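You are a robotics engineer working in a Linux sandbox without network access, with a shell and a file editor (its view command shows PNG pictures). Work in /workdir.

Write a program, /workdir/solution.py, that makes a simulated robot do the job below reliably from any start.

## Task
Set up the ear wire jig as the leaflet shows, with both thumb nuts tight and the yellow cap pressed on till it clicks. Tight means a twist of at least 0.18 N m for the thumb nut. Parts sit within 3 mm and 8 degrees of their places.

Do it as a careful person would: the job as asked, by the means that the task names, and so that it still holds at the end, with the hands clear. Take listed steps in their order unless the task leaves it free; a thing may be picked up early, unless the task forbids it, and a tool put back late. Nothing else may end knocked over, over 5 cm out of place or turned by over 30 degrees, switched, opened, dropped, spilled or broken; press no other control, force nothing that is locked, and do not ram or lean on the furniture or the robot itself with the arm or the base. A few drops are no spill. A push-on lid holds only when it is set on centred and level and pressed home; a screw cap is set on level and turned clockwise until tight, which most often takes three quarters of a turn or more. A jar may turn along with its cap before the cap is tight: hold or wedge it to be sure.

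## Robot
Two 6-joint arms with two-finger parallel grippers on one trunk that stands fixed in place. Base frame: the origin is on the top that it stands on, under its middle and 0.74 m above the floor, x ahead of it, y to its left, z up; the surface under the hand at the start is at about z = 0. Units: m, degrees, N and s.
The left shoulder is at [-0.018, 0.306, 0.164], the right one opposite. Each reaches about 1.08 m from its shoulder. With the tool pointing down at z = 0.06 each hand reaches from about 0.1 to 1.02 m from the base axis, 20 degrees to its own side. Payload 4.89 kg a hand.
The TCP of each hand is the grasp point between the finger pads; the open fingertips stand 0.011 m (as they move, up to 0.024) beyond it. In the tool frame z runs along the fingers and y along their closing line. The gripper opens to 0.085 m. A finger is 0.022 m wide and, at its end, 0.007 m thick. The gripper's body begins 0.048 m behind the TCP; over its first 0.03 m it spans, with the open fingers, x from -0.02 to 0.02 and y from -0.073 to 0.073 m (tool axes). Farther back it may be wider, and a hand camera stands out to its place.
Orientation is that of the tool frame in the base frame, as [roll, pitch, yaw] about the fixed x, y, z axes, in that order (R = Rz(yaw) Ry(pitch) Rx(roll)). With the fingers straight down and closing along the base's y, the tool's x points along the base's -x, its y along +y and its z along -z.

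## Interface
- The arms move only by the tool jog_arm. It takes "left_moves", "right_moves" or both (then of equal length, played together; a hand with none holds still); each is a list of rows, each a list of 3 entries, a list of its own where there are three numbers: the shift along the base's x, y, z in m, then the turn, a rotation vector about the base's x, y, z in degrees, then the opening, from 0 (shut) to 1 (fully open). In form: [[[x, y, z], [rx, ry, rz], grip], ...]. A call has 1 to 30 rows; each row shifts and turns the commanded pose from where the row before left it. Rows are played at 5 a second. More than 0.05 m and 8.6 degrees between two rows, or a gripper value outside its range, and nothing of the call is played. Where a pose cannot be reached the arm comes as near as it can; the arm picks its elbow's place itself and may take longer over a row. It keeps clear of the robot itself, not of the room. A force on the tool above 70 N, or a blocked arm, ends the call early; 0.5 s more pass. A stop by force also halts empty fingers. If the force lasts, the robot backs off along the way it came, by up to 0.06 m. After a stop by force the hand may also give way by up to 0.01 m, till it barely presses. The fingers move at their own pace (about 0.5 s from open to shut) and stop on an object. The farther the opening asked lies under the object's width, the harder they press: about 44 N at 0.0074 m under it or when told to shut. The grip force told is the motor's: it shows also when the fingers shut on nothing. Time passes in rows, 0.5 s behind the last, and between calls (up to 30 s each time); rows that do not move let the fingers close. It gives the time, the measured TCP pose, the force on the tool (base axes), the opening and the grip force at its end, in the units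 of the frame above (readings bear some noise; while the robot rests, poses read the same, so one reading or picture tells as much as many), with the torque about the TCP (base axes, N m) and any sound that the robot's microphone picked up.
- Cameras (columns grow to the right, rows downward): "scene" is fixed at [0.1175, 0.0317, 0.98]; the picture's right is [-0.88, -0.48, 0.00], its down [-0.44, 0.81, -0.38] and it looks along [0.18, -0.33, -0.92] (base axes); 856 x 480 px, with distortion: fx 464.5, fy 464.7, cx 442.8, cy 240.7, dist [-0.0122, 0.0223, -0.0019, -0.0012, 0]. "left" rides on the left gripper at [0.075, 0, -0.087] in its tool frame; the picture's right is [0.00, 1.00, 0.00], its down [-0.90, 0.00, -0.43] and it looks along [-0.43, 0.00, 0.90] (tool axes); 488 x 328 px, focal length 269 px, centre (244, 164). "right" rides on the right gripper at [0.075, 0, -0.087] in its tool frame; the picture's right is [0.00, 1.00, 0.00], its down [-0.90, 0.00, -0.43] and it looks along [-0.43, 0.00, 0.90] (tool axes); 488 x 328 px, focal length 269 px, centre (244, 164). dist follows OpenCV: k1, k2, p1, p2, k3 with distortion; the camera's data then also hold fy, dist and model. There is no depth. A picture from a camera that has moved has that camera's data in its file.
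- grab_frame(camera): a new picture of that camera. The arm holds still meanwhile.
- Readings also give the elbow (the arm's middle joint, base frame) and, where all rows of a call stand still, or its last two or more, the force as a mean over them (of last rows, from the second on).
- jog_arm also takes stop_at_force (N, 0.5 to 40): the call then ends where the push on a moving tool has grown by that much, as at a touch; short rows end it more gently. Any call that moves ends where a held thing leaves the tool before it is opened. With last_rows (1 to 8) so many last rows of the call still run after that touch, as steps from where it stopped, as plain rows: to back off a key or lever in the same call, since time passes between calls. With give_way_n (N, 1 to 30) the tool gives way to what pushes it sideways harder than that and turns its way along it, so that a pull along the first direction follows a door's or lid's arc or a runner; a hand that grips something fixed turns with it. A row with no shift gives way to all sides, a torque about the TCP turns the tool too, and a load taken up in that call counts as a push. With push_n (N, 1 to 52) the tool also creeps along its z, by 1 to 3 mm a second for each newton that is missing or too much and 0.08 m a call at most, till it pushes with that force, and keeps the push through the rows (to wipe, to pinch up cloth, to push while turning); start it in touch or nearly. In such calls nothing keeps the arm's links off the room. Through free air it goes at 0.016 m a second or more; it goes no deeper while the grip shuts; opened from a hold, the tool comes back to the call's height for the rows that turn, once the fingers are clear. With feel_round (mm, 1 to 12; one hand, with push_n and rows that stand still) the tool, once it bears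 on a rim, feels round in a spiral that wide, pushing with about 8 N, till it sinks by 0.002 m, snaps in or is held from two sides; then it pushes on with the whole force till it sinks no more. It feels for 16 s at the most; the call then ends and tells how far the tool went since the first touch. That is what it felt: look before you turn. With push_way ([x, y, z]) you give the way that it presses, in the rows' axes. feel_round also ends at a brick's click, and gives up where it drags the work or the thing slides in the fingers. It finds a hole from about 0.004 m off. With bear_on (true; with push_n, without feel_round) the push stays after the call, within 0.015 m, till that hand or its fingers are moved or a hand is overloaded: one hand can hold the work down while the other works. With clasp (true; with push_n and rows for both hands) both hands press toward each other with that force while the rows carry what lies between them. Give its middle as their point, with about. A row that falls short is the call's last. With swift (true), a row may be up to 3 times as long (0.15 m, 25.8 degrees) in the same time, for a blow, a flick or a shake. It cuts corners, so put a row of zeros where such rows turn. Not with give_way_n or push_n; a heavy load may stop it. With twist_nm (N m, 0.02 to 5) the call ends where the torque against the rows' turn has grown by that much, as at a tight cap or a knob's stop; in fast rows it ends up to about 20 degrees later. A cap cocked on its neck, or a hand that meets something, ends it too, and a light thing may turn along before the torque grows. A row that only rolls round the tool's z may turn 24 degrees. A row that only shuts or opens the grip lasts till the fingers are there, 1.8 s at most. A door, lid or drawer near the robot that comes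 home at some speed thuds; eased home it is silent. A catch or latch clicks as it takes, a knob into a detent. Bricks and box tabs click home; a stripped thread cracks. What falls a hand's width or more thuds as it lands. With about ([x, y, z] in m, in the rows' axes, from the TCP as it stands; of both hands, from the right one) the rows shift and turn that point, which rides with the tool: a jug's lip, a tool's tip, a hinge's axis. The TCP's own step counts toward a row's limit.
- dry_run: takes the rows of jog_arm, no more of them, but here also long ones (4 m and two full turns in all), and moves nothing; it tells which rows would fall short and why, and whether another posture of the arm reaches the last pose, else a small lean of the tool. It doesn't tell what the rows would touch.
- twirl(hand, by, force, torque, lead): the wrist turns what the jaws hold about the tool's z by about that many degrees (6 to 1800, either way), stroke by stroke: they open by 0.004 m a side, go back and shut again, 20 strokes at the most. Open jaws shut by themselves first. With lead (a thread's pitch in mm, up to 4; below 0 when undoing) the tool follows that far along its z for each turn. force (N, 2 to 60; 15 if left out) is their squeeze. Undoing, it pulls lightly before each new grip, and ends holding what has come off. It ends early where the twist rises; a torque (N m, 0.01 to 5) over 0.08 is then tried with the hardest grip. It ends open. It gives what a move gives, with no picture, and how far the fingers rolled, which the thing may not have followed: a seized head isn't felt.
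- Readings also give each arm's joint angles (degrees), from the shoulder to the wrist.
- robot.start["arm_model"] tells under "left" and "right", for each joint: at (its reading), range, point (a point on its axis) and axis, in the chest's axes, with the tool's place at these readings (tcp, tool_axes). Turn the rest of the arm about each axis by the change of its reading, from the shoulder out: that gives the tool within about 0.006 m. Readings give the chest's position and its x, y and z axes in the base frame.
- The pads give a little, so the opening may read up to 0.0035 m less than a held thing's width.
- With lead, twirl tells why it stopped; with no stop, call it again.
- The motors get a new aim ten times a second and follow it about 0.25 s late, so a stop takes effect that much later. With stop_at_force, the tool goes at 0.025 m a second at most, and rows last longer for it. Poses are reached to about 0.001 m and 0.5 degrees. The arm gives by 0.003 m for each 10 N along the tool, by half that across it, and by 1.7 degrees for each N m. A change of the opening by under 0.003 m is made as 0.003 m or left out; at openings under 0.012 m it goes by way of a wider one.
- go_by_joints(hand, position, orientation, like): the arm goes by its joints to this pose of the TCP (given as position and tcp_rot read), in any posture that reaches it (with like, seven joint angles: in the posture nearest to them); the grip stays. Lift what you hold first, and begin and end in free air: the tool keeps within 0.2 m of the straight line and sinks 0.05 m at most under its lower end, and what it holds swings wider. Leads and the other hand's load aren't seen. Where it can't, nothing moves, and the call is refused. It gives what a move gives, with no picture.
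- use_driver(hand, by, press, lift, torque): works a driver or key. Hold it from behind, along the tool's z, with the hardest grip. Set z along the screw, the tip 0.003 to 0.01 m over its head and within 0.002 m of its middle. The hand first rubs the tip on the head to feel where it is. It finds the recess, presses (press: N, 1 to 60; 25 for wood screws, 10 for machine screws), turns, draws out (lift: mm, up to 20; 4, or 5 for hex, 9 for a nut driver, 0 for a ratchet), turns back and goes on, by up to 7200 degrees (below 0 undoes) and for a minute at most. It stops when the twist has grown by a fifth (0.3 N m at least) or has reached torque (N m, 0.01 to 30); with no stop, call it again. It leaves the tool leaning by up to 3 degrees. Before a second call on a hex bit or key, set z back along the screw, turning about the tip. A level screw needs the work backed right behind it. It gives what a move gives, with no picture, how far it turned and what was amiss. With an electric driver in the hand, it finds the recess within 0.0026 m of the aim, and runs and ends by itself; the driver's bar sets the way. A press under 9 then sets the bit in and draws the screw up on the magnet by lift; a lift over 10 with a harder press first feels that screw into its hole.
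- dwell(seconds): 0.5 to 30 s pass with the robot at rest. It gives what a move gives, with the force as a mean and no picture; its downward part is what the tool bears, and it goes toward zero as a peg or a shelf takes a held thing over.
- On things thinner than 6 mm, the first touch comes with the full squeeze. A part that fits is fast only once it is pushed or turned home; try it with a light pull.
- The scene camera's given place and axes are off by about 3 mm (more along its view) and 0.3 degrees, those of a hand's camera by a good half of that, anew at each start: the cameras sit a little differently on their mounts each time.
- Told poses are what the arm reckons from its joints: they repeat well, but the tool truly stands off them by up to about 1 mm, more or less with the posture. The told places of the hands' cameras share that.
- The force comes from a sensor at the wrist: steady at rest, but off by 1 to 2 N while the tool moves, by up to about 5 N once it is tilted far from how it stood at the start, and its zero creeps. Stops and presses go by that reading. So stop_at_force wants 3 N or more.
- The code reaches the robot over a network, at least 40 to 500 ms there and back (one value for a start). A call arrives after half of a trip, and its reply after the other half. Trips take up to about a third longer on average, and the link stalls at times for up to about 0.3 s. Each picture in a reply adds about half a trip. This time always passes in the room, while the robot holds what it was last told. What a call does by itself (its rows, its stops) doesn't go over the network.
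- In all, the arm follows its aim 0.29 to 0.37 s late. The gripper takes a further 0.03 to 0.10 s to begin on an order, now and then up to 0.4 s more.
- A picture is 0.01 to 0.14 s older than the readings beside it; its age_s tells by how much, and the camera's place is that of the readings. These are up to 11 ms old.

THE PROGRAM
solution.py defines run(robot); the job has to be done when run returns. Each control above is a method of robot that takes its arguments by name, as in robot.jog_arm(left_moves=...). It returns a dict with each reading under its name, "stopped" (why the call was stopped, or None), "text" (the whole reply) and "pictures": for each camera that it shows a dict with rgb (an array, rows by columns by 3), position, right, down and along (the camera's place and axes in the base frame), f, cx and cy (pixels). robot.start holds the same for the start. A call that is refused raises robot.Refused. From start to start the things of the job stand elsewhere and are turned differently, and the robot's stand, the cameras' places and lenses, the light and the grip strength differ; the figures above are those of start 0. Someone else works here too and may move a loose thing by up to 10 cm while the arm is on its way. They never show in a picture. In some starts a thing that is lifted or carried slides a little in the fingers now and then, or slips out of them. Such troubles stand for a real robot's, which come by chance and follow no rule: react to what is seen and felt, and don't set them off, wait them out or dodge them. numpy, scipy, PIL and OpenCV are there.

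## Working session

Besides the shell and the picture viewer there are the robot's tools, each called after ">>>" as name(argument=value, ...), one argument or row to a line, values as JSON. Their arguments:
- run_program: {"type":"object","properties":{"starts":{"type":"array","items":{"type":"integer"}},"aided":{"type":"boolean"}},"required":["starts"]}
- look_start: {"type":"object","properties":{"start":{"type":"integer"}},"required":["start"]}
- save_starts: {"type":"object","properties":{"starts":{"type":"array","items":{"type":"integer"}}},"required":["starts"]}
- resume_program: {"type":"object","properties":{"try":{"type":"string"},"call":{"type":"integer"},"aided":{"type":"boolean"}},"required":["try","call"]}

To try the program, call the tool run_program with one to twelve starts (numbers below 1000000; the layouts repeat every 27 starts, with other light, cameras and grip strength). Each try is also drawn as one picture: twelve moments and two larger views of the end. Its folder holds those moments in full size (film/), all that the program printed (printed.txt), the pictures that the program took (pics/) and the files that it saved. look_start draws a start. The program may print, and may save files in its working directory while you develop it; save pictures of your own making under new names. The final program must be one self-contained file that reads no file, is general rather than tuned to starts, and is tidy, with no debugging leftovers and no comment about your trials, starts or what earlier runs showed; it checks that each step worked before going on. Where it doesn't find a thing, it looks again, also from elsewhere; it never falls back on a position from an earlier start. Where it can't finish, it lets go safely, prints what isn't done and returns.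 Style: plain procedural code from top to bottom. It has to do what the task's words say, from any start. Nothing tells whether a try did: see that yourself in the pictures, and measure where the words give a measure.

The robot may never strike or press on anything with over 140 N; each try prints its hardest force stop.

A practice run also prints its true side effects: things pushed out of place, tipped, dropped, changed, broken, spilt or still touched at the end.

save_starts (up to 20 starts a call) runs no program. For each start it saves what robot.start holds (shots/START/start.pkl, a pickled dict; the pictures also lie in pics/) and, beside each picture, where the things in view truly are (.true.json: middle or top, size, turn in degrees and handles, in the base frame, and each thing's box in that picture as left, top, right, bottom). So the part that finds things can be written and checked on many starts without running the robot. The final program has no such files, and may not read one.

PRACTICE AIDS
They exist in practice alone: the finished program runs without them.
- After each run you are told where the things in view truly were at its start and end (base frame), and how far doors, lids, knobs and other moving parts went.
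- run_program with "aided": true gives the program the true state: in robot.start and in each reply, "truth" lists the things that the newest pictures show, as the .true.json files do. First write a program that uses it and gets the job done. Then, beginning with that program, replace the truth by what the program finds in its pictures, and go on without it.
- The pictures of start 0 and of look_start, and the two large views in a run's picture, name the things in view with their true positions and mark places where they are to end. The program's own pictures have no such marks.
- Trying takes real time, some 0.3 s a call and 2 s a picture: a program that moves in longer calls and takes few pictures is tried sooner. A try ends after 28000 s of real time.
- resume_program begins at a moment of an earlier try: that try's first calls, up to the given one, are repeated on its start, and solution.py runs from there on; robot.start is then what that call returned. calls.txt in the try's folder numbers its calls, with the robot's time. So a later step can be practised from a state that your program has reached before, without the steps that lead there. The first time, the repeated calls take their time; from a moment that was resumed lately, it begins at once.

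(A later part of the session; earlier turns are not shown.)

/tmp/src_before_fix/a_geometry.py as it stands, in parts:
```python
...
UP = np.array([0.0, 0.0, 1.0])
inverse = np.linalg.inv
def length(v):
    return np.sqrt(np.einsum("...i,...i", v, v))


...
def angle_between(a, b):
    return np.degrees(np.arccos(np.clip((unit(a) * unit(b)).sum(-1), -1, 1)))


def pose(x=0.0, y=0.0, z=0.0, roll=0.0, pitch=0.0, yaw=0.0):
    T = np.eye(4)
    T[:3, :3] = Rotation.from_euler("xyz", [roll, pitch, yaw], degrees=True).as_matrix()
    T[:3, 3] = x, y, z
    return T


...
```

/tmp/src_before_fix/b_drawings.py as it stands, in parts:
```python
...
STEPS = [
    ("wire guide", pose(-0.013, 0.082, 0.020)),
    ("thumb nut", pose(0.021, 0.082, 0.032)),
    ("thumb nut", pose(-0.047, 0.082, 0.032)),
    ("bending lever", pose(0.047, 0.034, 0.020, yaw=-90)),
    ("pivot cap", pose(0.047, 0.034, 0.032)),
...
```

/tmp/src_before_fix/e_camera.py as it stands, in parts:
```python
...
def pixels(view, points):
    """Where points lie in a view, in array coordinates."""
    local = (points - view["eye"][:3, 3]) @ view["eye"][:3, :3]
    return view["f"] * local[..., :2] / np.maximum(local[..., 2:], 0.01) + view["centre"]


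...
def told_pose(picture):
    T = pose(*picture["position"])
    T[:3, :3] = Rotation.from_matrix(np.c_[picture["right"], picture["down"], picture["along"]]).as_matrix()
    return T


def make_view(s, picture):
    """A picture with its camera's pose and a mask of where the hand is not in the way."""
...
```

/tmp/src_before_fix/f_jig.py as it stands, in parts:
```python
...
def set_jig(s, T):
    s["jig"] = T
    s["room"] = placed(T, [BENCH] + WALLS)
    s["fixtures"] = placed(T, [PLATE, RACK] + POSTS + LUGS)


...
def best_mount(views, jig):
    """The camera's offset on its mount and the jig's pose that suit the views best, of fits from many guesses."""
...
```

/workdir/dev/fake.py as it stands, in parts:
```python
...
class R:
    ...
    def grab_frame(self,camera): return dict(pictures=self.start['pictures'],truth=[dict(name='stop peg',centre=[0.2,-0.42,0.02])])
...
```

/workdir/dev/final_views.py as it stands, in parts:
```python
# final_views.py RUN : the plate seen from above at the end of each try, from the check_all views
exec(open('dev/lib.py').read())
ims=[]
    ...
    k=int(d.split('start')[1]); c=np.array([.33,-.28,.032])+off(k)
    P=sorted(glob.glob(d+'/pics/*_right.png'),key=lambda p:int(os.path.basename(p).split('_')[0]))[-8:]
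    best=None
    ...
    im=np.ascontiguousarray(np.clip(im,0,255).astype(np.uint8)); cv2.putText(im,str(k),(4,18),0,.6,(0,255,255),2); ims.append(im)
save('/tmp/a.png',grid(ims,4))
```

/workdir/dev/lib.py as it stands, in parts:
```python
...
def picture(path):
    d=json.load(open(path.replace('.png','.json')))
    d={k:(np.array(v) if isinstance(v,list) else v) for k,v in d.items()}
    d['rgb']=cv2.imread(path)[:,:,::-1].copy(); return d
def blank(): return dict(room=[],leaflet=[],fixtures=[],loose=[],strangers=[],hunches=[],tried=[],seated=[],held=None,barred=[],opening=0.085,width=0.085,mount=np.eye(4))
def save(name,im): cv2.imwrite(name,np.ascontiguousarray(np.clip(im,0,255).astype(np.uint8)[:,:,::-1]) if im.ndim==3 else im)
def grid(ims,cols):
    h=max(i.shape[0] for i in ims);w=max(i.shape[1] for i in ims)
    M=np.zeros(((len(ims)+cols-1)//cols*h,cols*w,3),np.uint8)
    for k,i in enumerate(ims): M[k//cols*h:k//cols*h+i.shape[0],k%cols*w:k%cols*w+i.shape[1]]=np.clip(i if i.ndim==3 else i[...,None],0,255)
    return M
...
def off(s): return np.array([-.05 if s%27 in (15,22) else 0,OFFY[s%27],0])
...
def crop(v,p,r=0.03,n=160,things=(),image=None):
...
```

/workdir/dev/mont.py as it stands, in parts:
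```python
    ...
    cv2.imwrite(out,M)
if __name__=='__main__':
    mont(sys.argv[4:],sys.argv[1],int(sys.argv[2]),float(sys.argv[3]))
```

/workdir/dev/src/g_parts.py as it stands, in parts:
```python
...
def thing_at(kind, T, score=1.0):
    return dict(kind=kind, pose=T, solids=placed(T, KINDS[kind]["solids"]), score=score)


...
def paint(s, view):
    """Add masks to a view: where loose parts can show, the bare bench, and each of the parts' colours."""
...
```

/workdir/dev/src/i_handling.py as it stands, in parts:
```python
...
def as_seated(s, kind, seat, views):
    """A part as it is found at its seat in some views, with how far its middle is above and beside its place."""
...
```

```bash
cd /workdir && sed -n 365,420p solution.py; sed -n 1440,1621p solution.py
```

```text
class Lost(Trouble):
    """A part was not found in a thorough search."""


def note(s, reply):
    s["tool"] = pose(*reply["right_position"], *reply["right_tcp_rot"])
    s["width"], s["squeeze"] = reply["right_opening"], reply["right_grasp_force"]
    s["force"] = np.array(reply["right_force"])
    s["clicked"] |= "snap" in reply["text"] or "click" in reply["text"]
    return reply


def rows_through(poses, opening):
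    return [[(b[:3, 3] - a[:3, 3]).tolist(), turn_between(a, b).tolist(), float(min(opening / FULLY_OPEN, 1))]
            for a, b in zip(poses, poses[1:])]


def straight(a, b, pace=0.02):
    """The poses after a on the straight way to b, one for each row."""
    shift, turn = b[:3, 3] - a[:3, 3], turn_between(a, b)
    count = int(max(length(shift) / pace, length(turn) / 8)) + 1
    poses = []
    for share in np.arange(1, count + 1) / count:
        poses.append(shifted(a, share * shift))
        poses[-1][:3, :3] = Rotation.from_rotvec(share * turn, degrees=True).as_matrix() @ a[:3, :3]
    return poses


def play(s, poses, **options):
    """Take the tool through the poses, one row each, and keep track of the commanded pose.

    If a link of the arm touches anything, the arm goes back a little, and that posture is barred.
    """
    for first in range(0, len(poses), 30):
        chain = [s["aim"], *poses[first:first + 30]]
        reply = note(s, s["robot"].jog_arm(right_moves=rows_through(chain, s["opening"]), **options))
        s["aim"] = s["tool"] if reply["stopped"] else chain[-1]
        if "leant on" in reply["text"]:
            s["barred"].append(joints_for(s["tool"]))
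            got_to = length(np.array(chain)[:, :3, 3] - s["tool"][:3, 3]).argmin()
            back = [s["aim"]] + straight(s["aim"], chain[max(0, got_to - 3)])
            note(s, s["robot"].jog_arm(right_moves=rows_through(back, s["opening"])))
            raise Trouble("the arm touched something")
        if reply["stopped"]:
            break
    return reply


def move(s, poses, **options):
    """A move through free air, which has to arrive."""
    stopped = play(s, poses, **options)["stopped"]
    miss, turn = s["tool"][:3, 3] - s["aim"][:3, 3], turn_between(s["aim"], s["tool"])
    if stopped or length(miss) > 0.006 or length(turn) > 3:
        if "left the tool" not in (stopped or ""):
    s["held"] = None


def take(s, thing, ways):
    """Take a thing in the first of the ways that the arm can follow to its end; tell which that was, or None."""
    for way in ways:
        s["opening"] = way["opening"]
        if clear_way(s, *way_down(way["put"])) and travel(s, *way_down(way["take"])):
            break
    else:
        return None
    view = snap(s)
    paint(s, view)
    seen = refined(s, thing, [view], RESTING * [0.3, 0.3, 0, 0, 0, 0.1])
    if likeness(s, thing, [view]) is None:
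        seen = thing
    if seen["score"] < 0.45 or length(middle_of(seen) - middle_of(thing)) > 0.004:
        raise Trouble(f"the {thing['kind']} is no longer where it was")
    tool = seen["pose"] @ inverse(thing["pose"]) @ way["take"]
    move(s, straight(s["aim"], raised(tool)))
    if feel_down(s, tool, 0, 5) > 0.003:
        raise Trouble(f"the fingers met something on the way to the {thing['kind']}")
    set_opening(s, max(0, way["width"] - 0.01))
    if not -0.004 < s["width"] - way["width"] < 0.002:
        set_opening(s, max(way["opening"], s["width"] + RELEASE))
        raise Trouble(f"the fingers did not close on the {thing['kind']}")
    miss = (tool[:3, 3] - s["tool"][:3, 3]) @ tool[:3, :3]
    s["held"] = dict(kind=thing["kind"], pose=shifted(inverse(way["grip"]), miss * [1, 0, 1]), width=way["width"])
    s["loose"], s["tried"] = without(s["loose"], [thing]), []
    stopped = play(s, straight(s["aim"], raised(s["aim"]), 0.005), stop_at_force=30)["stopped"]
    if stopped:
        if s["width"] > way["width"] - 0.005:
            let_go(s)
        raise Trouble(f"the {thing['kind']} did not come along")
    s["clicked"] &= thing["kind"] != "pivot cap"
    move(s, straight(s["aim"], backed_off(tool)))
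    return way


def shove(s, thing):
    """Push a part that cannot be gripped where it lies toward a handier spot, with the shut fingers."""
    s["opening"] = 0
    for poses, shift in ways_to_shove(s, thing):
        tool = stand_over(s, poses, 0, obstacles(s))
        if tool is not None:
            move(s, straight(s["aim"], raised(tool)))
            if feel_down(s, tool, 0, 5) < 0.002:
                play(s, straight(s["aim"], shifted(tool, shift), 0.003), stop_at_force=8)
                s["hunches"].append(thing_at(thing["kind"], shifted(thing["pose"], unit(shift) * SHOVE), 0.5))
            return withdraw(s)
    raise NoWay(f"the {thing['kind']} cannot be got at")


def check_hold(s, view):
    """Measure in a view how the held part sits in the fingers."""
    view = dict(view, eye=inverse(view["tool"]) @ view["eye"], screens=[])
    spread = [0.001, 0.0003, 0.0002, 0, 0.01, 0]
    T = fit([view], part_edges(s["held"]["kind"]), s["held"]["pose"], spread, (4, 3, 2, 1.5))[0]
    s["held"] = dict(s["held"], pose=T)


def plate_offset(s, view):
    """How far off its known place the plate appears in a view: the arm's own error in that posture."""
    screens = s["fixtures"][2:] + solids_of(s["seated"])
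    if s["held"]:
        screens += placed(view["tool"] @ s["held"]["pose"], KINDS[s["held"]["kind"]]["solids"])
    spread = [0.001, 0.001, 0.0002, 0, 0, 0]
    T, _, support = fit([view], plate_edges, s["jig"], spread, (4, 3, 2, 1.5), grown(screens, 0.001))
    return (T - s["jig"])[:3, 3] * (support > 0.3)


def put_down(s, places):
    """Set the held part down on the bench."""
    held = s["held"]
    tool = stand_over(s, places @ inverse(held["pose"]), held["width"] + RELEASE, without(obstacles(s), s["room"][:1]))
    if tool is None:
        raise NoWay(f"there is no way to put the {held['kind']} down")
    move(s, straight(s["aim"], raised(tool)))
    feel_down(s, tool, 0.02, 4)
    s["loose"].append(thing_at(held["kind"], tool @ held["pose"]))
    let_go(s)
    move(s, straight(s["aim"], s["aim"] @ pose(z=-0.015), 0.004))
    withdraw(s)


def insert(s, seats):
    """Bring the held part into its seat, as far as it goes without being fastened."""
    kind, width = s["held"]["kind"], s["held"]["width"]
    entry, proud = KINDS[kind]["entry"] * MM, KINDS[kind]["proud"] * MM
    tool = stand_over(s, seats @ inverse(s["held"]["pose"]), width + RELEASE, obstacles(s))
    if tool is None:
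        raise NoWay(f"the {kind} cannot be brought to its seat as it is held")
    seat = tool @ s["held"]["pose"]
    for push, wide in ((10, 2.5), (15, 5)):
        for height in (0.03, entry + 0.004, entry + 0.003):
            view = snap(s)
            check_hold(s, view)
            tool = shifted(seat, plate_offset(s, view)) @ inverse(s["held"]["pose"])
            if feel_down(s, shifted(tool, height * UP), 0, 6) > 0.002:
                break
        if feel_down(s, shifted(tool, proud * UP), 0.006, 7) < 0.002:
            return
        reply = play(s, [s["aim"]] * 2, push_n=push, feel_round=wide, push_way=[0, 0, -1])
        s["aim"] = s["tool"]
        if s["width"] < width - 0.005:
            raise Trouble(f"the {kind} left the fingers")
        if s["tool"][2, 3] - tool[2, 3] < (entry + proud) / 2 or "it sank" in reply["text"]:
            return
        move(s, straight(s["aim"], raised(tool), 0.008))
    raise Trouble(f"the {kind} did not go into its seat")


# ---------------------------------------------------------------- fastening and checking

SNUG, LEAST_TWIST, MOST_TWIST = 0.2, 0.24, 0.4


def come_down_on(s, point, opening, swing):
    """Bring the fingertips down to a point, and tell how far above it they were stopped.

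    The hand stands as upright as it can, with room to sink further and to roll by swing degrees either way.
    """
    s["opening"] = opening
    outward = np.degrees(np.arctan2(*(point - SHOULDER)[1::-1]))
    for lean in (0, 1.5, 3, 5, 10, 20):
        over = pose(*point, pitch=lean, yaw=outward)
        poses = np.array([over @ pose(z=fingertip(opening), yaw=yaw) @ DOWN for yaw in range(0, 360, 15)])
        for roll in range(-swing, swing + 1, 15):
            poses = poses[clearance(s, poses @ pose(z=0.005, yaw=roll), opening, [])[1] > 0.007]
        if len(poses) and (tool := stand_over(s, poses, opening, obstacles(s))) is not None:
            return feel_down(s, tool, 0, 5)
    raise NoWay("the hand cannot stand upright there")


def reach_round_nut(s, seat):
    if come_down_on(s, apply(seat, [0, 0, 0.0095]), 0.034, 45) > 0.002:
        raise Trouble("the fingers do not get round the thumb nut")


def run_down(s, seat):
    """Give the thumb nut on a stud a few turns; tell whether that has made it snug."""
    reach_round_nut(s, seat)
    reply = note(s, s["robot"].twirl(hand="right", by=800, force=30, torque=SNUG, lead=1))
    s["aim"] = s["tool"]
    set_opening(s, 0.036)
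    withdraw(s)
    return "rose to the torque" in reply["text"]


def twist(s):
    return s["robot"].dwell(seconds=0.5)["right_moment"][2]


def pull_tight(s, seat, leverage):
    """Tighten a snug thumb nut, with a twist of leverage times the fingers' squeeze; tell whether that was reached.

    Fingers that shut on a snug nut's corners twist it one way or the other.  So the nut is first eased back
    till it runs free, and the twist is counted from there.
    """
    reach_round_nut(s, seat)
    start, idle, tight = s["aim"], twist(s), False
    set_opening(s, 0)
    play(s, straight(start, start @ pose(yaw=-45)))
    torque = float(np.clip(leverage * s["squeeze"], LEAST_TWIST, MOST_TWIST))
    if all(abs(twist(s) - idle) < 0.07 for _ in range(4)):
        reply = play(s, [start @ pose(yaw=yaw) for yaw in range(-42, 46, 3)], twist_nm=torque)
        tight = "torque grew" in (reply["stopped"] or "")
    set_opening(s, 0.036)
    withdraw(s)
    if tight:
        print(f"A thumb nut is tightened to {torque:.2f} N m.")
    return tight


def tighten(s, seat):
    """Run down the thumb nut that stands on its stud and pull it tight, asking for less if the fingers slip."""
    for _ in range(12):
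        if run_down(s, seat) and any(pull_tight(s, seat, leverage) for leverage in (0.015, 0.014, 0.012, 0.01)):
            return
    raise Trouble("the thumb nut did not get tight")
```

```bash
cd /workdir && grep -n "^def " solution.py | awk -F'[: (]' '{printf "%s:%s ", $1,$3}'; echo; grep -n "def make_view" -A28 solution.py; grep -n "def find_jig" -A110 solution.py | cut -d- -f2- | head -130; cat runs/037_start220/pics/389_right.json
```

```text
25:length 29:unit 33:angle_between 37:pose 44:shifted 50:nudge 58:apply 62:turn_between 67:block 73:drum 77:placed 81:distance 90:first_hit 204:joints_for 222:arm_at 248:fingertip 254:hand_balls 270:rim_points 275:part_balls 280:gap_to_solids 295:carried 300:arm_gap 326:without 330:solids_of 334:obstacles 340:clearance 371:note 379:rows_through 384:straight 395:play 415:move 429:set_opening 434:joint_way 439:route 479:paced 489:clear_way 503:travel 514:pixels 520:rays_through 525:on_level 531:sample 536:arm_solids 546:told_pose 552:make_view 569:snap 573:look_at 606:outline 643:nearest_edges 657:in_sight 665:sighting 684:solve 692:fit 725:plate_edges 732:match_plate 757:set_jig 763:clear_the_stage 775:find_jig 785:best_mount 802:calibrate 812:leaflet_edges 817:find_leaflet 844:thing_at 848:middle_of 852:colour_of 856:score_of 861:jig_so_far 866:grown 870:paint 906:likeness 937:part_edges 942:groove_vote 952:pin_vote 961:right_way_round 973:can_be_there 981:refined 990:polished 1004:rests 1013:level_under 1017:centroid 1024:stretch 1031:identify 1060:identify_askew 1083:patches 1101:covers 1107:gap_between 1113:enter 1120:take_stock 1155:survey 1166:look_round 1176:examine 1205:among 1209:trust 1215:find 1249:raised 1253:backed_off 1258:way_down 1263:alike 1269:grips 1297:leaning 1303:cramped 1315:ways_to_take 1343:least_cost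 1347:handiness 1353:resting_places 1362:plan 1387:ways_to_shove 1411:stand_over 1424:feel_down 1433:withdraw 1438:let_go 1443:take 1479:shove 1493:check_hold 1501:plate_offset 1511:put_down 1525:insert 1557:come_down_on 1574:reach_round_nut 1579:run_down 1589:twist 1593:pull_tight 1614:tighten 1622:press 1634:straighten 1647:as_seated 1657:inspect 1675:recover 1695:relocate 1705:clear_away 1716:neighbours 1723:fetch 1746:fasten 1764:do_step 1790:get_bearings 1804:check_all 1815:stand_clear 1829:run 
552:def make_view(s, picture):
553-    """A picture with its camera's pose and a mask of where the hand is not in the way."""
554-    told = told_pose(picture)
555-    view = dict(told=told, eye=told @ s["mount"], f=picture["f"], tool=told @ inverse(s["camera"]),
556-                centre=np.array([picture["cx"], picture["cy"]]) - 0.5,
557-                image=cv2.GaussianBlur(np.float32(picture["rgb"]), (0, 0), 0.6),
558-                open=np.ones(picture["rgb"].shape[:2], np.uint8),
559-                screens=arm_solids(s["tool"]) + PEDESTAL + TRUNK)
560-    balls = hand_balls(s["width"])
561-    rim = np.vstack([np.eye(3), -np.eye(3)])
562-    for side, (near, far) in itertools.product((-1, 1), ((-0.026, 1), (-0.08, -0.005))):
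563-        some = balls[(side * balls[:, 1] >= 0) & (balls[:, 2] > near) & (balls[:, 2] < far)]
564-        at = pixels(view, apply(s["tool"], (some[:, None, :3] + some[:, None, 3:] * rim).reshape(-1, 3)))
565-        cv2.fillConvexPoly(view["open"], cv2.convexHull(np.int32(np.round(at))), 0)
566-    return view
567-
568-
569-def snap(s):
570-    return make_view(s, s["robot"].grab_frame(camera="right")["pictures"]["right"])
571-
572-
573-def look_at(s, point, away, lean=0, side=None, yaw=None, unlike=()):
574-    """Take a picture of a point from about that far away, and lean degrees off straight above.
575-
576-    Where it can, the camera stands on the given side of the point (a bearing in degrees), with the
577-    tool at the given yaw, and sees the point from another direction than the views in unlike did.
578-    """
579-    stands = [(0, 0)] + list(itertools.product((15, 28, 40), range(0, 360, 30)))
580-    leans, sides, yaws, aways = np.array([(*stand, turn, away * more) for stand in stands
775:def find_jig(s):
    """Look for the plate from high up, from one place after another."""
    for x, y in ((0.33, -0.42), (0.3, -0.25), (0.3, -0.55), (0.3, -0.05)):
        if travel(s, pose(x, y, 0.4, pitch=12) @ DOWN):
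            T, support = match_plate(snap(s))
            if support > 0.55:
                return set_jig(s, shifted(T, -T[2, 3] * UP))
    raise Trouble("the jig's plate was not found")


def best_mount(views, jig):
    """The camera's offset on its mount and the jig's pose that suit the views best, of fits from many guesses."""
    fits = []
    for x, y, right, down in sorted(itertools.product((0, -0.004, 0.004), repeat=4), key=np.linalg.norm):
        guess = pose(right, down)
        T, mount, support = fit([dict(view, eye=view["told"] @ guess) for view in views], plate_edges,
                                shifted(jig, [x, y, 0]), LEVEL + [0, 0, 0.0002, 0, 0, 0], (8, 6, 4, 3, 2, 1.5, 1.5),
                                placed(jig, POSTS), [0.003] * 3 + [0.006] * 3)
        fits.append((support, guess @ mount, T))
        if support > 0.9:
            break
    support, mount, T = max(fits, key=lambda each: each[0])
    if support < 0.6:
        raise Trouble("the plate does not look like the jig's")
    return mount, T


def calibrate(s):
    """Find how the camera sits on its mount, from views of the plate with the hand turned all ways."""
    middle = apply(s["jig"], [0, 0, PLATE_TOP])
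    views = [look_at(s, middle, away, lean, yaw=yaw) for away, lean, yaw in
             ((0.24, 15, -150), (0.2, 15, -80), (0.27, 0, -10), (0.2, 15, 50), (0.24, 15, 120))]
    s["mount"], T = best_mount(views, s["jig"])
    set_jig(s, T)
    return [dict(view, eye=view["told"] @ s["mount"]) for view in views]


def leaflet_edges(eye):
    points, tangents = outline([LEAFLET], [], eye, 0.02)
    return points[points[:, 2] > -1e-6], tangents[points[:, 2] > -1e-6]


def find_leaflet(s):
    """Find where the leaflet leans, by its being whiter than what is round it."""
    view = look_at(s, apply(s["jig"], [0.22, 0, 0.07]), 0.42, 40, side=180, yaw=0)
    white = np.log(cv2.morphologyEx(view["image"][..., 2], cv2.MORPH_CLOSE, np.ones((5, 5))) + 10)
    points, tangents = leaflet_edges(UP)
    inward = np.cross(UP, tangents)
    inward *= np.sign(((LEAFLET[0][:3, 3] - points) * inward).sum(1))[:, None]
    shifts = apply(s["jig"], np.mgrid[0.1:0.3:0.005, -0.18:0.18:0.007, 0:1].reshape(3, -1).T)
    best = -np.inf, None
    for yaw in range(-30, 31, 2):
        T = pose(pitch=-LEAFLET_LEAN, yaw=yaw)
        at = [pixels(view, shifts[:, None] + apply(T, points + side * inward)) for side in (0.009, -0.009)]
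        step = np.clip(sample(white, at[0]) - sample(white, at[1]), -0.15, 0.15)
        scores = (step * sample(view["open"], at[0]) * sample(view["open"], at[1])).sum(1)
        if scores.max() > best[0]:
            best = scores.max(), shifted(T, shifts[scores.argmax()])
    T = fit([view], leaflet_edges, best[1], LEVEL / 2, (4, 3, 2))[0]
    s["leaflet"] = placed(T, [LEAFLET_ROOM]) + placed(T @ pose(pitch=LEAFLET_LEAN), [LEAFLET_STAND])
    return view


# ---------------------------------------------------------------- finding the parts

RESTING = np.array([0.003, 0.003, 0.0002, 0.001, 0.001, 0.2])
LEANING = np.array([0.01, 0.01, 0.01, 0.2, 0.2, 0.2])


def thing_at(kind, T, score=1.0):
    return dict(kind=kind, pose=T, solids=placed(T, KINDS[kind]["solids"]), score=score)


def middle_of(thing):
    return thing["solids"][0][0][:3, 3]


def colour_of(thing):
    return KINDS[thing["kind"]]["colour"]


def score_of(thing):
    """How sure a thing is, with a leaning toward upright poses."""
    return thing["score"] + 0.04 * thing["pose"][2, 2]


def jig_so_far(s):
    """The solids of the plate, the rack and the parts that are in their seats."""
    return s["fixtures"][:2] + solids_of(s["seated"])


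def grown(solids, by):
    return [(T, half + by, is_round) for T, half, is_round in solids]


def paint(s, view):
    """Add masks to a view: where loose parts can show, the bare bench, and each of the parts' colours."""
    height, width = view["open"].shape
    rays = rays_through(view, np.mgrid[1.5:width:4, 1.5:height:4].T)
    bench, jig, screens = (first_hit(solids, view["eye"][:3, 3], rays) for solids in (
        s["room"][:1], s["fixtures"] + solids_of(s["seated"]), view["screens"] + s["leaflet"] + s["room"][1:]))
    for name, mask in (("free", np.minimum(bench, jig) < screens), ("bare", bench < np.minimum(jig, screens))):
        mask = cv2.resize(np.uint8(mask), (width, height), interpolation=cv2.INTER_NEAREST)
        view[name] = cv2.erode(mask & view["open"], np.ones((7, 7)))
    image = cv2.GaussianBlur(view["image"], (0, 0), 0.6) + 2
    if view["bare"].sum() > 10000:
        s["bench colour"] = np.median(image[view["bare"] > 0], axis=0)
    red, green, blue = np.moveaxis(image / s["bench colour"], 2, 0)
    light = (red + green + blue) / 3
    metre = view["f"] / view["eye"][2, 3]

{"position": [0.3183, -0.4402, 0.1831], "right": [0.5606, 0.7648, -0.3174], "down": [0.7225, -0.2645, 0.6388], "along": [0.4046, -0.5875, -0.7009], "f": 268.9, "cx": 244.0, "cy": 164.0, "age_s": 0.046}
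```

```bash
cd /workdir && cat > dev/cap_height.py <<'E'
# cap_height.py FOLDER : the cap's measured height over its seat in each close picture of an unaided try
exec(open('dev/lib.py').read())
def replay(d):
    k=int(d.split('start')[1])
    P=sorted(glob.glob(d+'/pics/*_right.png'),key=lambda p:int(os.path.basename(p).split('_')[0]))
    s=blank(); s['camera']=inverse(pose(0.4508,-0.5362,0.3034,180,0.1,180))@told_pose(picture('start0/pics/000_right.png'))
    views=[]
    for p in P:
        q=picture(p); s['tool']=told_pose(q)@inverse(s['camera']); s['width']=0.085
        v=make_view(s,q); o=v['open']
        for w in (0,0.02,0.04,0.06): s['width']=w; o=o&make_view(s,q)['open'] if len(views)>8 else o
        v['open']=o; v['n']=int(os.path.basename(p).split('_')[0]); views.append(v)
    mount,T=best_mount(views[3:8],pose(*(np.array([.3303,-.28,0])+off(k))))
    s['mount']=mount; set_jig(s,T)
    for v in views: v['eye']=v['told']@mount
    return s,views
if __name__=='__main__':
    d=sys.argv[1]; s,views=replay(d)
    seat=[s['jig']@T for kind,T in STEPS if kind=='pivot cap'][0]
    s['seated']=[thing_at(kind,s['jig']@T) for kind,T in STEPS[:4]]
    for v in views[3:12]: paint(s,v)
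    ims=[]
    for v in views[int(sys.argv[2]):]:
        p=seat[:3,3]+[0,0,.005]; e=v['eye'][:3,3]-p; c=pixels(v,p)
        lean=angle_between(e,UP)
        if length(e)>0.22 or lean<28 or not(30<c[0]<458 and 30<c[1]<298) or e@v['eye'][:3,2]>0 or not v['open'][int(c[1]),int(c[0])]: continue
        paint(s,v); t=as_seated(s,'pivot cap',seat,[v])
        if t['score']<.5: continue
        print(v['n'],round(length(e),3),round(lean),'h %.2f aside %.2f score %.2f'%(t['height']*1e3,t['aside']*1e3,t['score']))
        im=crop(v,p,0.025,200); cv2.putText(im,'%d %.1f'%(v['n'],t['height']*1e3),(3,16),0,.55,(0,255,255),2); ims.append(im)
    save('/tmp/a.png',grid(ims[:35],7))
E
python dev/cap_height.py runs/037_start220 60
```

```text
389 0.184 39 h 0.82 aside 0.56 score 0.81
392 0.185 40 h 0.01 aside 0.58 score 0.79
405 0.185 40 h -0.21 aside 0.65 score 0.88
408 0.185 39 h -1.13 aside 0.30 score 0.82
414 0.157 34 h -0.33 aside 0.62 score 0.78
438 0.216 49 h -0.96 aside 0.08 score 0.80
441 0.203 46 h -1.18 aside 0.08 score 0.85
472 0.206 51 h -1.00 aside 0.26 score 0.78
475 0.215 53 h -1.15 aside 0.02 score 0.88
481 0.209 42 h -1.40 aside 0.19 score 0.82
488 0.212 43 h -0.54 aside 0.34 score 0.81
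550 0.154 33 h -0.15 aside 0.71 score 0.79
553 0.216 53 h -0.49 aside 0.31 score 0.85
586 0.158 35 h 0.17 aside 0.90 score 0.74
592 0.17 38 h -0.65 aside 0.49 score 0.88
650 0.166 39 h -1.35 aside 0.17 score 0.80
669 0.171 38 h -0.42 aside 0.64 score 0.88
675 0.176 40 h -1.22 aside 0.24 score 0.81
```

View /tmp/a.png

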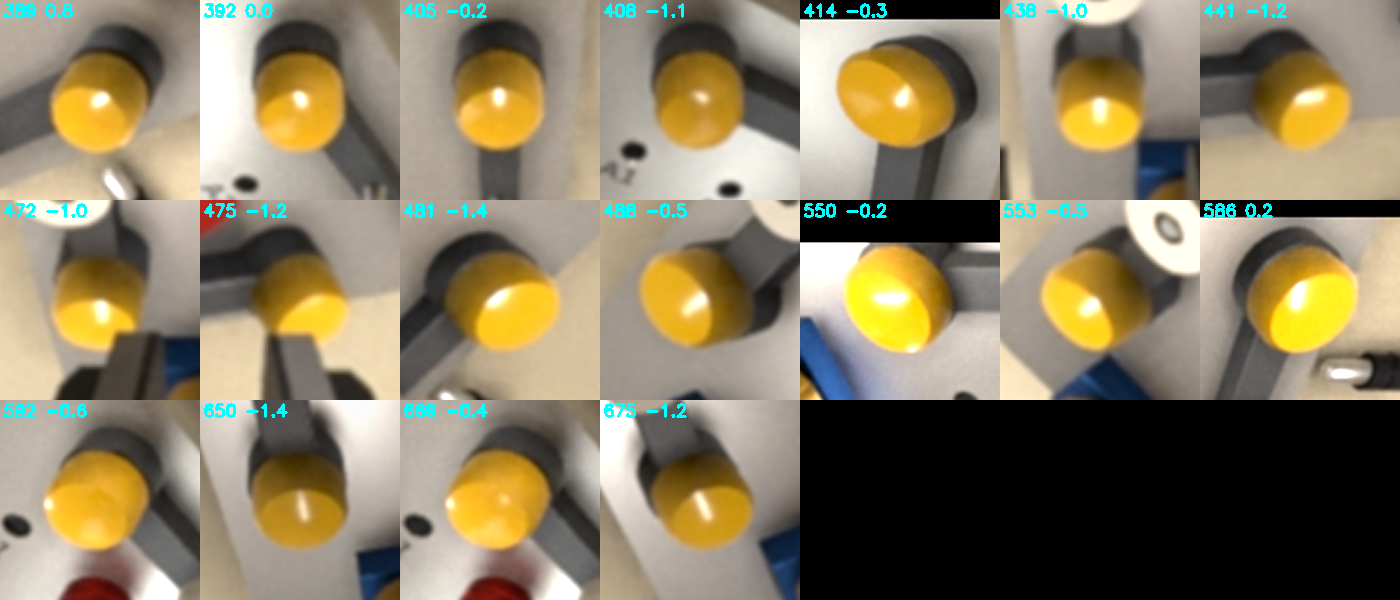

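```bash
cd /workdir && cp /tmp/a.png /tmp/a220.png; for k in 211 214 216; do echo $k; python dev/cap_height.py runs/037_start$k 40; cp /tmp/a.png /tmp/a$k.png; done
```

```text
211
379 0.188 40 h 0.31 aside 0.17 score 0.86
382 0.189 40 h -0.11 aside 0.24 score 0.89
396 0.188 40 h -1.04 aside 0.23 score 0.81
399 0.188 40 h -1.50 aside 0.09 score 0.90
419 0.126 29 h 0.47 aside 1.04 score 0.86
421 0.115 31 h 0.20 aside 0.89 score 0.89
432 0.178 36 h -0.43 aside 0.53 score 0.87
462 0.165 37 h -0.08 aside 0.75 score 0.82
466 0.152 29 h 0.08 aside 0.78 score 0.84
495 0.163 35 h 0.06 aside 0.85 score 0.76
517 0.192 38 h -1.47 aside 0.27 score 0.86
528 0.172 39 h -0.14 aside 0.64 score 0.74
564 0.153 30 h -0.05 aside 0.76 score 0.81
214
339 0.189 40 h 0.17 aside 0.63 score 0.76
342 0.189 40 h 0.94 aside 0.74 score 0.76
356 0.189 40 h -0.20 aside 0.67 score 0.80
359 0.19 40 h -0.88 aside 0.44 score 0.86
389 0.168 30 h -0.38 aside 0.64 score 0.79
392 0.169 30 h -0.41 aside 0.59 score 0.80
422 0.178 42 h -0.26 aside 0.43 score 0.82
425 0.151 29 h -0.47 aside 0.58 score 0.79
473 0.207 40 h -1.15 aside 0.18 score 0.80
475 0.189 40 h -0.53 aside 0.25 score 0.78
477 0.18 43 h -0.49 aside 0.33 score 0.75
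487 0.191 45 h -0.68 aside 0.23 score 0.73
216
419 0.189 39 h 0.12 aside 0.41 score 0.85
422 0.189 39 h 1.44 aside 0.70 score 0.85
437 0.189 39 h -0.12 aside 0.71 score 0.84
440 0.189 39 h -0.32 aside 0.67 score 0.87
470 0.217 47 h -0.52 aside 0.38 score 0.83
473 0.217 47 h -0.98 aside 0.40 score 0.86
503 0.162 35 h -0.54 aside 0.26 score 0.84
506 0.154 29 h 0.73 aside 0.99 score 0.85
651 0.174 37 h 0.30 aside 0.84 score 0.79
653 0.153 41 h 0.02 aside 0.85 score 0.79
655 0.144 44 h -0.03 aside 0.78 score 0.79
662 0.195 47 h -0.50 aside 0.53 score 0.81
```

```bash
cd /workdir && sed -i 's/length(e)>0.22 or lean<28/length(e)>float(os.environ.get("FAR",.22)) or lean<float(os.environ.get("LEAN",28))/' dev/cap_height.py && FAR=0.33 LEAN=25 python dev/cap_height.py runs/037_start220 150
```

```text
675 0.176 40 h -1.22 aside 0.24 score 0.81
885 0.228 56 h -1.20 aside 0.07 score 0.83
897 0.264 59 h -0.47 aside 0.29 score 0.83
1064 0.29 62 h -0.63 aside 0.45 score 0.70
1177 0.29 37 h 0.40 aside 0.58 score 0.83
1279 0.243 33 h 0.01 aside 0.48 score 0.82
```

View /tmp/a.png

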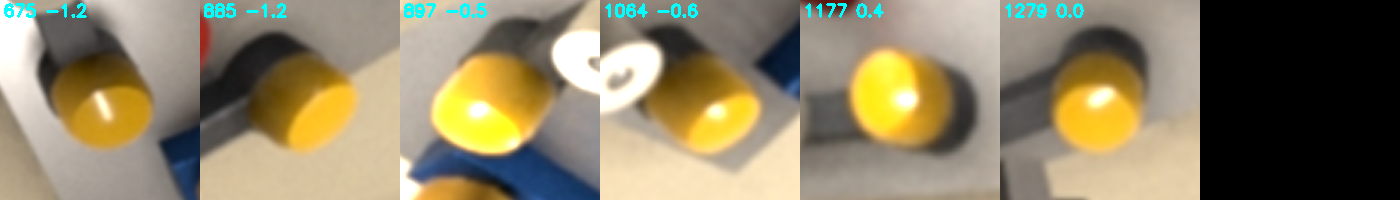

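```bash
cd /workdir && python - <<'E'
exec(open('dev/lib.py').read())
ims=[]
for n in (626,636,638,640,647,650,757,772,776,839,854,857,862,870,872,874,882,885,1227,1244,1247,1251,1259,1261,1263,1270,1273,1276,1279):
    im=picture(f'runs/037_start220/pics/{n:03d}_right.png')['rgb']; im=cv2.resize(im,None,fx=.6,fy=.6,interpolation=cv2.INTER_AREA); cv2.putText(im,str(n),(3,16),0,.55,(0,255,255),2); ims.append(im)
save('/tmp/b.png',grid(ims,6))
E
```

```text
(no output)
```

View /tmp/b.png

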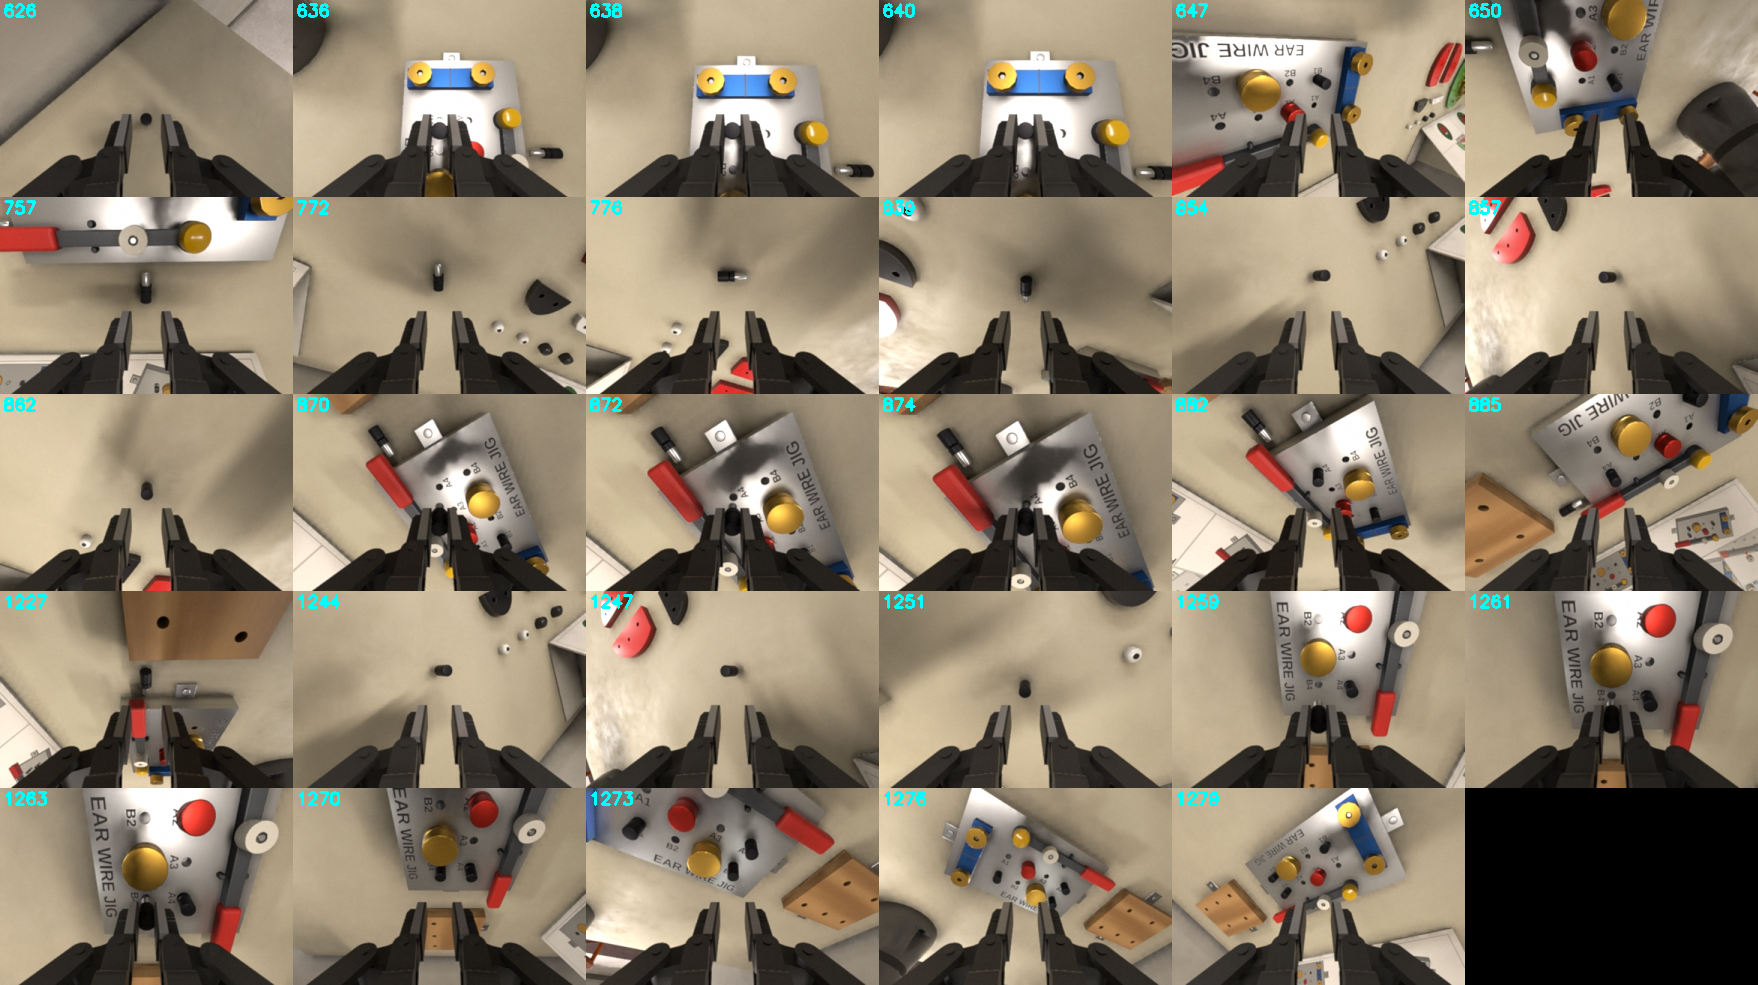

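```bash
cd /workdir; sed -n 1158,1180p runs/037_start220/calls.txt | tr '\n' ';'; sed -n 1166,1440p solution.py; cp solution.py dev/solution_037.py; cat > solution.py <<'E'
def run(robot):
    for camera in ("right", "scene"):
        truth = robot.grab_frame(camera=camera).get("truth") or []
        print(camera, [t for t in truth if t["name"] in ("pivot cap", "bending lever", "stop peg")])
E
```

```text
1158 3107.5 s dry_run;1159 3107.9 s dry_run;1160 3114.7 s jog_arm;1161 3117.2 s jog_arm;1162 3117.4 s grab_frame;1163 3118.8 s jog_arm;1164 3121.4 s jog_arm;1165 3122.6 s jog_arm;1166 3124.6 s jog_arm;1167 3125.8 s jog_arm;1168 3126.2 s dry_run;1169 3133.0 s jog_arm;1170 3134.2 s jog_arm;1171 3135.5 s jog_arm;1172 3138.3 s jog_arm;1173 3139.5 s jog_arm;1174 3141.2 s jog_arm;1175 3143.2 s jog_arm;1176 3143.4 s dry_run;1177 3147.3 s jog_arm;1178 3147.5 s grab_frame;1179 3147.8 s dry_run;1180 3152.3 s jog_arm;def look_round(s, thing, lean=28, views=()):
    """Add two close views of a thing, from new sides, to some views."""
    rim = rim_points(thing["solids"])
    point, away = (rim.min(0) + rim.max(0)) / 2, 0.18 + 0.4 * np.ptp(rim, axis=0).max()
    for _ in range(2):
        views = [*views, look_at(s, point, away, lean, unlike=views)]
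        paint(s, views[-1])
    return views


def examine(s, thing, kind):
    """Look closely at where a thing was seen, and list anew what lies there.

    If nothing sure is seen at rest there, more views are taken, and a part of that kind is sought in any pose.
    """
    def here(point):
        return length((point - middle_of(thing))[:2]) < 0.035

    views = []
    for _ in range(2):
        views = look_round(s, thing, views=views)
        s["loose"] = [other for other in s["loose"] if gap_between(thing, other) > -0.0035]
        take_stock(s, views)
        again = refined(s, thing, views)
        if again["score"] > 0.5:
            enter(s, again)
        best = max((other["score"] for other in s["loose"]
                    if here(middle_of(other)) and colour_of(other) == KINDS[kind]["colour"]), default=0.45)
        if best > 0.76:
            return
    near = [(view, spots) for view, spots, colour in patches(s, views)
            if colour == KINDS[kind]["colour"] and here(on_level(view, spots.mean(0), middle_of(thing)[2]))]
    for view, spots in near[:2]:
        askew = identify_askew(s, view, spots, kind, views)
        if askew and askew["score"] > best + 0.06:
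            best = askew["score"]
            enter(s, askew)


def among(thing, places):
    return sum(length((middle_of(thing) - place)[:2]) < 0.03 for place in places)


def trust(s, thing):
    """How sure a thing is one of the jig's parts: less so where a grip has failed, or far off among other work."""
    far_off = np.interp(length(middle_of(thing) - s["jig"][:3, 3]), [0.38, 0.44], [0, 0.12])
    return thing["score"] - far_off - min(0.04 * among(thing, s["tried"]), 0.16)


def find(s, kind):
    """A loose part of a kind, freshly seen from close by.  The longer the search, the less sure it has to be."""
    def turn(thing):
        on_the_jig = distance(s["fixtures"][0], middle_of(thing)) < 0.025
        return -trust(s, thing) - (on_the_jig and trust(s, thing) > 0.7)

    ever = []
    for least in (0.69, 0.65, 0.61, 0.57, 0.54):
        lately = []
        for looks_left in range(8, -1, -1):
            things = sorted((thing for thing in s["loose"] if thing["kind"] == kind), key=turn)
            leads = [thing for thing in things if not among(thing, lately)]
            for thing in without(things, leads):
                if trust(s, thing) > (0.75 if leads and looks_left else least):
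                    return thing
            leads += sorted((thing for thing in s["loose"] + s["hunches"] if colour_of(thing) == KINDS[kind]["colour"]
                             and 0.2 < trust(s, thing) < 0.75 and not among(thing, ever)), key=turn)
            if not leads or not looks_left:
                break
            lately.append(middle_of(leads[0]))
            ever.append(middle_of(leads[0]))
            leads[0]["score"] = min(leads[0]["score"], 0.5)
            with contextlib.suppress(NoWay):
                examine(s, leads[0], kind)
        survey(s)
    raise Lost(f"no {kind} was found")


# ---------------------------------------------------------------- choosing a grip

RELEASE = 0.006
SHOVE = 0.04


def raised(T):
    return shifted(T, 0.03 * UP)


def backed_off(T):
    """Where the hand waits before it goes by way of raised(T) to a pose, and where it returns to."""
    return shifted(raised(T), -0.025 * T[..., :3, 2])


def way_down(T):
    """The pose to travel to before going down to T, and the poses beyond it."""
    return backed_off(T), [raised(T), shifted(T, 0.012 * UP), T]


def alike(kind):
    """The turns that leave a part as it was."""
    return np.array([pose(yaw=yaw) for yaw in range(0, 360, KINDS[kind]["repeat"])])


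@functools.cache
def grips(kind):
    """Ways to hold a part: costs, lower for surer ones, tool poses in the part's frame, widths and openings."""
    found = []
    for x, z, roll, yaw, width, height, dislike in KINDS[kind]["holds"]:
        middle = pose(x * MM, 0, z * MM, roll=roll, yaw=yaw)
        line = apply(middle, np.linspace(-UP, UP, 40) * height / 2 * MM)
        tip = fingertip(width * MM)
        for flip, upend, tilt, past, over in itertools.product(
                (0,) if KINDS[kind]["round"] else (0, 180), (0, 180), range(-80, 91, 10),
                (4.5, 8, 11, 15, 19), (-1.5, 1.8, 3, 5.5)):
            # The fingertip reaches so far past the hold's middle, and stays so far over its lower edge.
            T = pose(pitch=tilt) @ DOWN
            end = (past - 11 * abs(T[0, 0])) * (1 if tilt < 0 else -1), 0, over + 11 * abs(T[2, 0]) - height / 2
            T = middle @ pose(pitch=upend, yaw=flip) @ shifted(T, np.array(end) * MM - tip * T[:3, 2])
            across, _, along = apply(inverse(T), line).T
            on_pad = (np.abs(across) < 0.011) & (along < tip)
            if height * on_pad.mean() > 5.5:
                cost = 24 / (height * on_pad.mean()) + 80 * abs(across[on_pad].mean()) + dislike
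                found += [(cost + extra, T, width * MM, (width + slack) * MM) for slack, extra in ((10, 0), (5, 1.2))]
    if KINDS[kind]["round"]:
        # A part that lies close along something else can still be taken by its two ends.
        tall = rim_points(KINDS[kind]["solids"])[:, 2].max()
        for side, past in itertools.product((-6, 0, 6), (2, 4, 8)):
            T = pose(z=tall / 2, roll=90, yaw=-90) @ shifted(DOWN, [side * MM, 0, fingertip(tall) - past * MM])
            found.append((6 + abs(side) / 10 - past / 5, T, tall, tall + 0.006))
    return [np.array(column) for column in zip(*found)]


def leaning(T):
    """A cost for tool poses that do not point straight down."""
    lean = angle_between(T[..., :3, 2], -UP)
    return np.where(lean < 72, lean / 25, np.inf)


def cramped(s, T, opening, solids, most=np.inf):
    """For tool poses, a cost for leaning and for want of room on the way down to them; inf if it is above most."""
    lean = leaning(T)
    cost = lean.copy()
    for passing in (T, backed_off(T), shifted(T, 0.012 * UP), raised(T)):
        rows = cost < most
        hand, arm = clearance(s, passing[rows], opening, solids, enough=0.006)
        tight = np.maximum(0, 1.3 - hand / 0.004) ** 2 + np.maximum(0, 1.2 - arm / 0.007) ** 2
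        cost[rows] = np.where((hand > 0.0012) & (arm > -0.003), np.maximum(cost[rows], lean[rows] + tight), np.inf)
    return np.where(cost < most, cost, np.inf)


def ways_to_take(s, thing, goals, solids, spare=2):
    """Ways to take a thing so that it can be set down in one of the goals: the best, and some that cost more."""
    costs, in_part, widths, openings = grips(thing["kind"])
    takes = thing["pose"] @ alike(thing["kind"]) @ in_part[:, None]
    puts = goals @ in_part[:, None]
    untaken = costs + leaning(puts).min(1)
    at_least = untaken + leaning(takes).min(1)
    ways, limit = [], 100
    for batch in np.array_split(np.argsort(at_least), len(costs) // 30):
        for opening in np.unique(openings[batch[at_least[batch] < limit]]):
            some = batch[(openings[batch] == opening) & np.isfinite(at_least[batch])]
            take = cramped(s, takes[some], opening, solids, (limit - untaken[some])[:, None]) + costs[some, None]
            put = cramped(s, puts[some], widths[some[0]] + RELEASE, solids, limit - take.min(1, keepdims=True))
            swing = (joints_for(takes[some])[:, :, None] - joints_for(puts[some])[:, None]) * JOINT_WEIGHTS
            total = take[:, :, None] + put[:, None] + length(swing) / 2
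            limit = min(limit, total.min() + spare)
            ways += [dict(cost=total[i, j].min(), take=takes[some[i], j], put=puts[some[i], total[i, j].argmin()],
                          grip=in_part[some[i]], width=widths[some[i]], opening=opening, goals=goals)
                     for i, j in np.argwhere(total.min(2) <= limit)]
    ways.sort(key=lambda way: way["cost"])
    varied, counts = [], Counter()
    for way in ways:
        attitude = tuple(np.round(way["take"][:3, :3], 2).flat)
        counts[attitude] += 1
        varied += [way] * (counts[attitude] < 3)
    return varied[:50]


def least_cost(ways):
    return ways[0]["cost"] if ways else np.inf


def handiness(spots, solids):
    """A score for spots on the bench: with room round them and above them, and not too near the arm's base."""
    low, high = (np.min([distance(solid, spots + up * UP) for solid in solids], axis=0) for up in (0, 0.25))
    return np.minimum(low, 0.09) + 0.2 * np.minimum(high, 0.22) + 0.3 * np.minimum(length(spots - SHOULDER), 0.45)


def resting_places(s, kind, T, solids):
    """Poses for a part, tilted as in T and turned all ways, on a handy spot of the bench."""
    spots = apply(s["jig"], np.mgrid[-0.22:0.15:0.01, -0.3:0.275:0.01, 0:1].reshape(3, -1).T)
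    spot = spots[handiness(spots, without(solids, s["room"][:1])).argmax()]
    rim = part_balls(kind, T)[:, :3]
    T = shifted(T, -np.r_[rim[:, :2].mean(0), rim[:, 2].min()])
    return np.array([pose(*spot, yaw=yaw) @ T for yaw in range(0, 360, 30)])


def plan(s, thing, seats):
    """Ways to take a thing to its seat, or else to a resting place from which that is easier."""
    kind, solids = thing["kind"], obstacles(s, [thing])
    ways, goals = ways_to_take(s, thing, seats, solids), seats
    for pitch, bother in ((0, 1.5), (90, 2.5 if KINDS[kind]["round"] else 8)):
        if least_cost(ways) < 7:
            break
        if pitch and kind == "bending lever":
            # A lever that lies on its side is set down aslant, and tips onto its foot.
            aslant = np.vstack([resting_places(s, kind, pose(roll=roll), solids) for roll in (-45, 45)])
            return ways or ways_to_take(s, thing, shifted(aslant, 0.003 * UP), solids)
        places = resting_places(s, kind, pose(pitch=pitch), solids)
        distinct = places[:1] if KINDS[kind]["round"] and not pitch else places
        onward = np.resize([least_cost(ways_to_take(s, thing_at(kind, T), goals, solids, 0)) for T in distinct], 12)
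        for limit in onward.min() + np.array([0.3, 1.5])[:len(distinct)]:
            handy = places[onward < limit]
            handy = np.vstack([handy, handy @ pose(yaw=180)]) if pitch else handy
            if len(handy) and limit + bother < least_cost(ways):
                detours = ways_to_take(s, thing, handy, solids)
                ways += [dict(way, cost=max(way["cost"], limit) + bother) for way in detours]
                ways.sort(key=lambda way: way["cost"])
        goals = np.vstack([goals, places[np.isfinite(onward)]])
    return ways


def ways_to_shove(s, thing):
    """Ways to push a thing along, the most useful first: poses of the shut hand behind it, and the hand's shift."""
    solids, rim = obstacles(s, [thing]), rim_points(thing["solids"])
    middle = rim.mean(0)
    level = level_under(s, middle)
    around = [solid for solid in solids if rim_points([solid])[:, 2].max() > level + 0.002]
    headings = np.array([pose(yaw=yaw) for yaw in range(0, 360, 15)])
    for heading in headings[np.argsort(-handiness(middle + SHOVE * headings[:, :3, 0], around))]:
        ahead = heading[:3, 0]
        gaps = gap_to_solids(rim + np.linspace(0, SHOVE, 5)[:, None, None] * ahead, np.zeros(len(rim)), around)
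        if gaps.min() < min(gaps[0] - 0.001, 0.002):
            continue
        rear = 0.2 - first_hit(grown(thing["solids"], 0.002), middle - 0.2 * ahead, ahead[None])[0]
        poses = np.array([heading @ pose(roll=roll, pitch=pitch) @ pose(yaw=yaw) @ DOWN for roll, pitch, yaw in
                          itertools.product(range(-45, 46, 15), range(-45, 46, 15), range(0, 360, 90))])
        poses = shifted(poses, middle * [1, 1, 0] - fingertip(0) * poses[:, :3, 2])
        poses = shifted(poses, np.outer(level - carried(poses, hand_balls(0))[..., 2].min(1), UP))
        for height, back in itertools.product((0.0025, rim[:, 2].max() - level - 0.008), (0.012, 0.022)):
            starts, shift = shifted(poses, height * UP - (rear + back) * ahead), (back + SHOVE - 0.009) * ahead
            for share in (0.5, 1):
                starts = starts[np.isfinite(cramped(s, shifted(starts, share * shift), 0, solids))]
            yield starts, shift


def stand_over(s, poses, opening, solids):
    """Go to above the handiest of some tool poses that the arm can get to; tell which, or None."""
    cost = cramped(s, poses, opening, solids)
    cost += length((joints_for(poses) - joints_for(s["aim"])) * JOINT_WEIGHTS) / 2
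    for i in np.argsort(cost)[:12]:
        if np.isfinite(cost[i]) and travel(s, *way_down(poses[i])):
            return poses[i]
    return None


# ---------------------------------------------------------------- taking and setting down


def feel_down(s, T, beyond, force):
    """Go straight to a pose and on below it till the tool meets something; tell how far above the pose that was."""
    stopped = play(s, straight(s["aim"], T, 0.004) + straight(T, shifted(T, -beyond * UP), 0.002),
                   stop_at_force=force)["stopped"]
    if stopped and "changed by as much" not in stopped:
        raise Trouble(stopped)
    return s["tool"][2, 3] - T[2, 3]


def withdraw(s):
    here = s["aim"]
    move(s, straight(here, raised(here), 0.008) + straight(raised(here), backed_off(here)))


def let_go(s):
    set_opening(s, max(s["width"], s["held"]["width"]) + RELEASE)
    s["held"] = None
```

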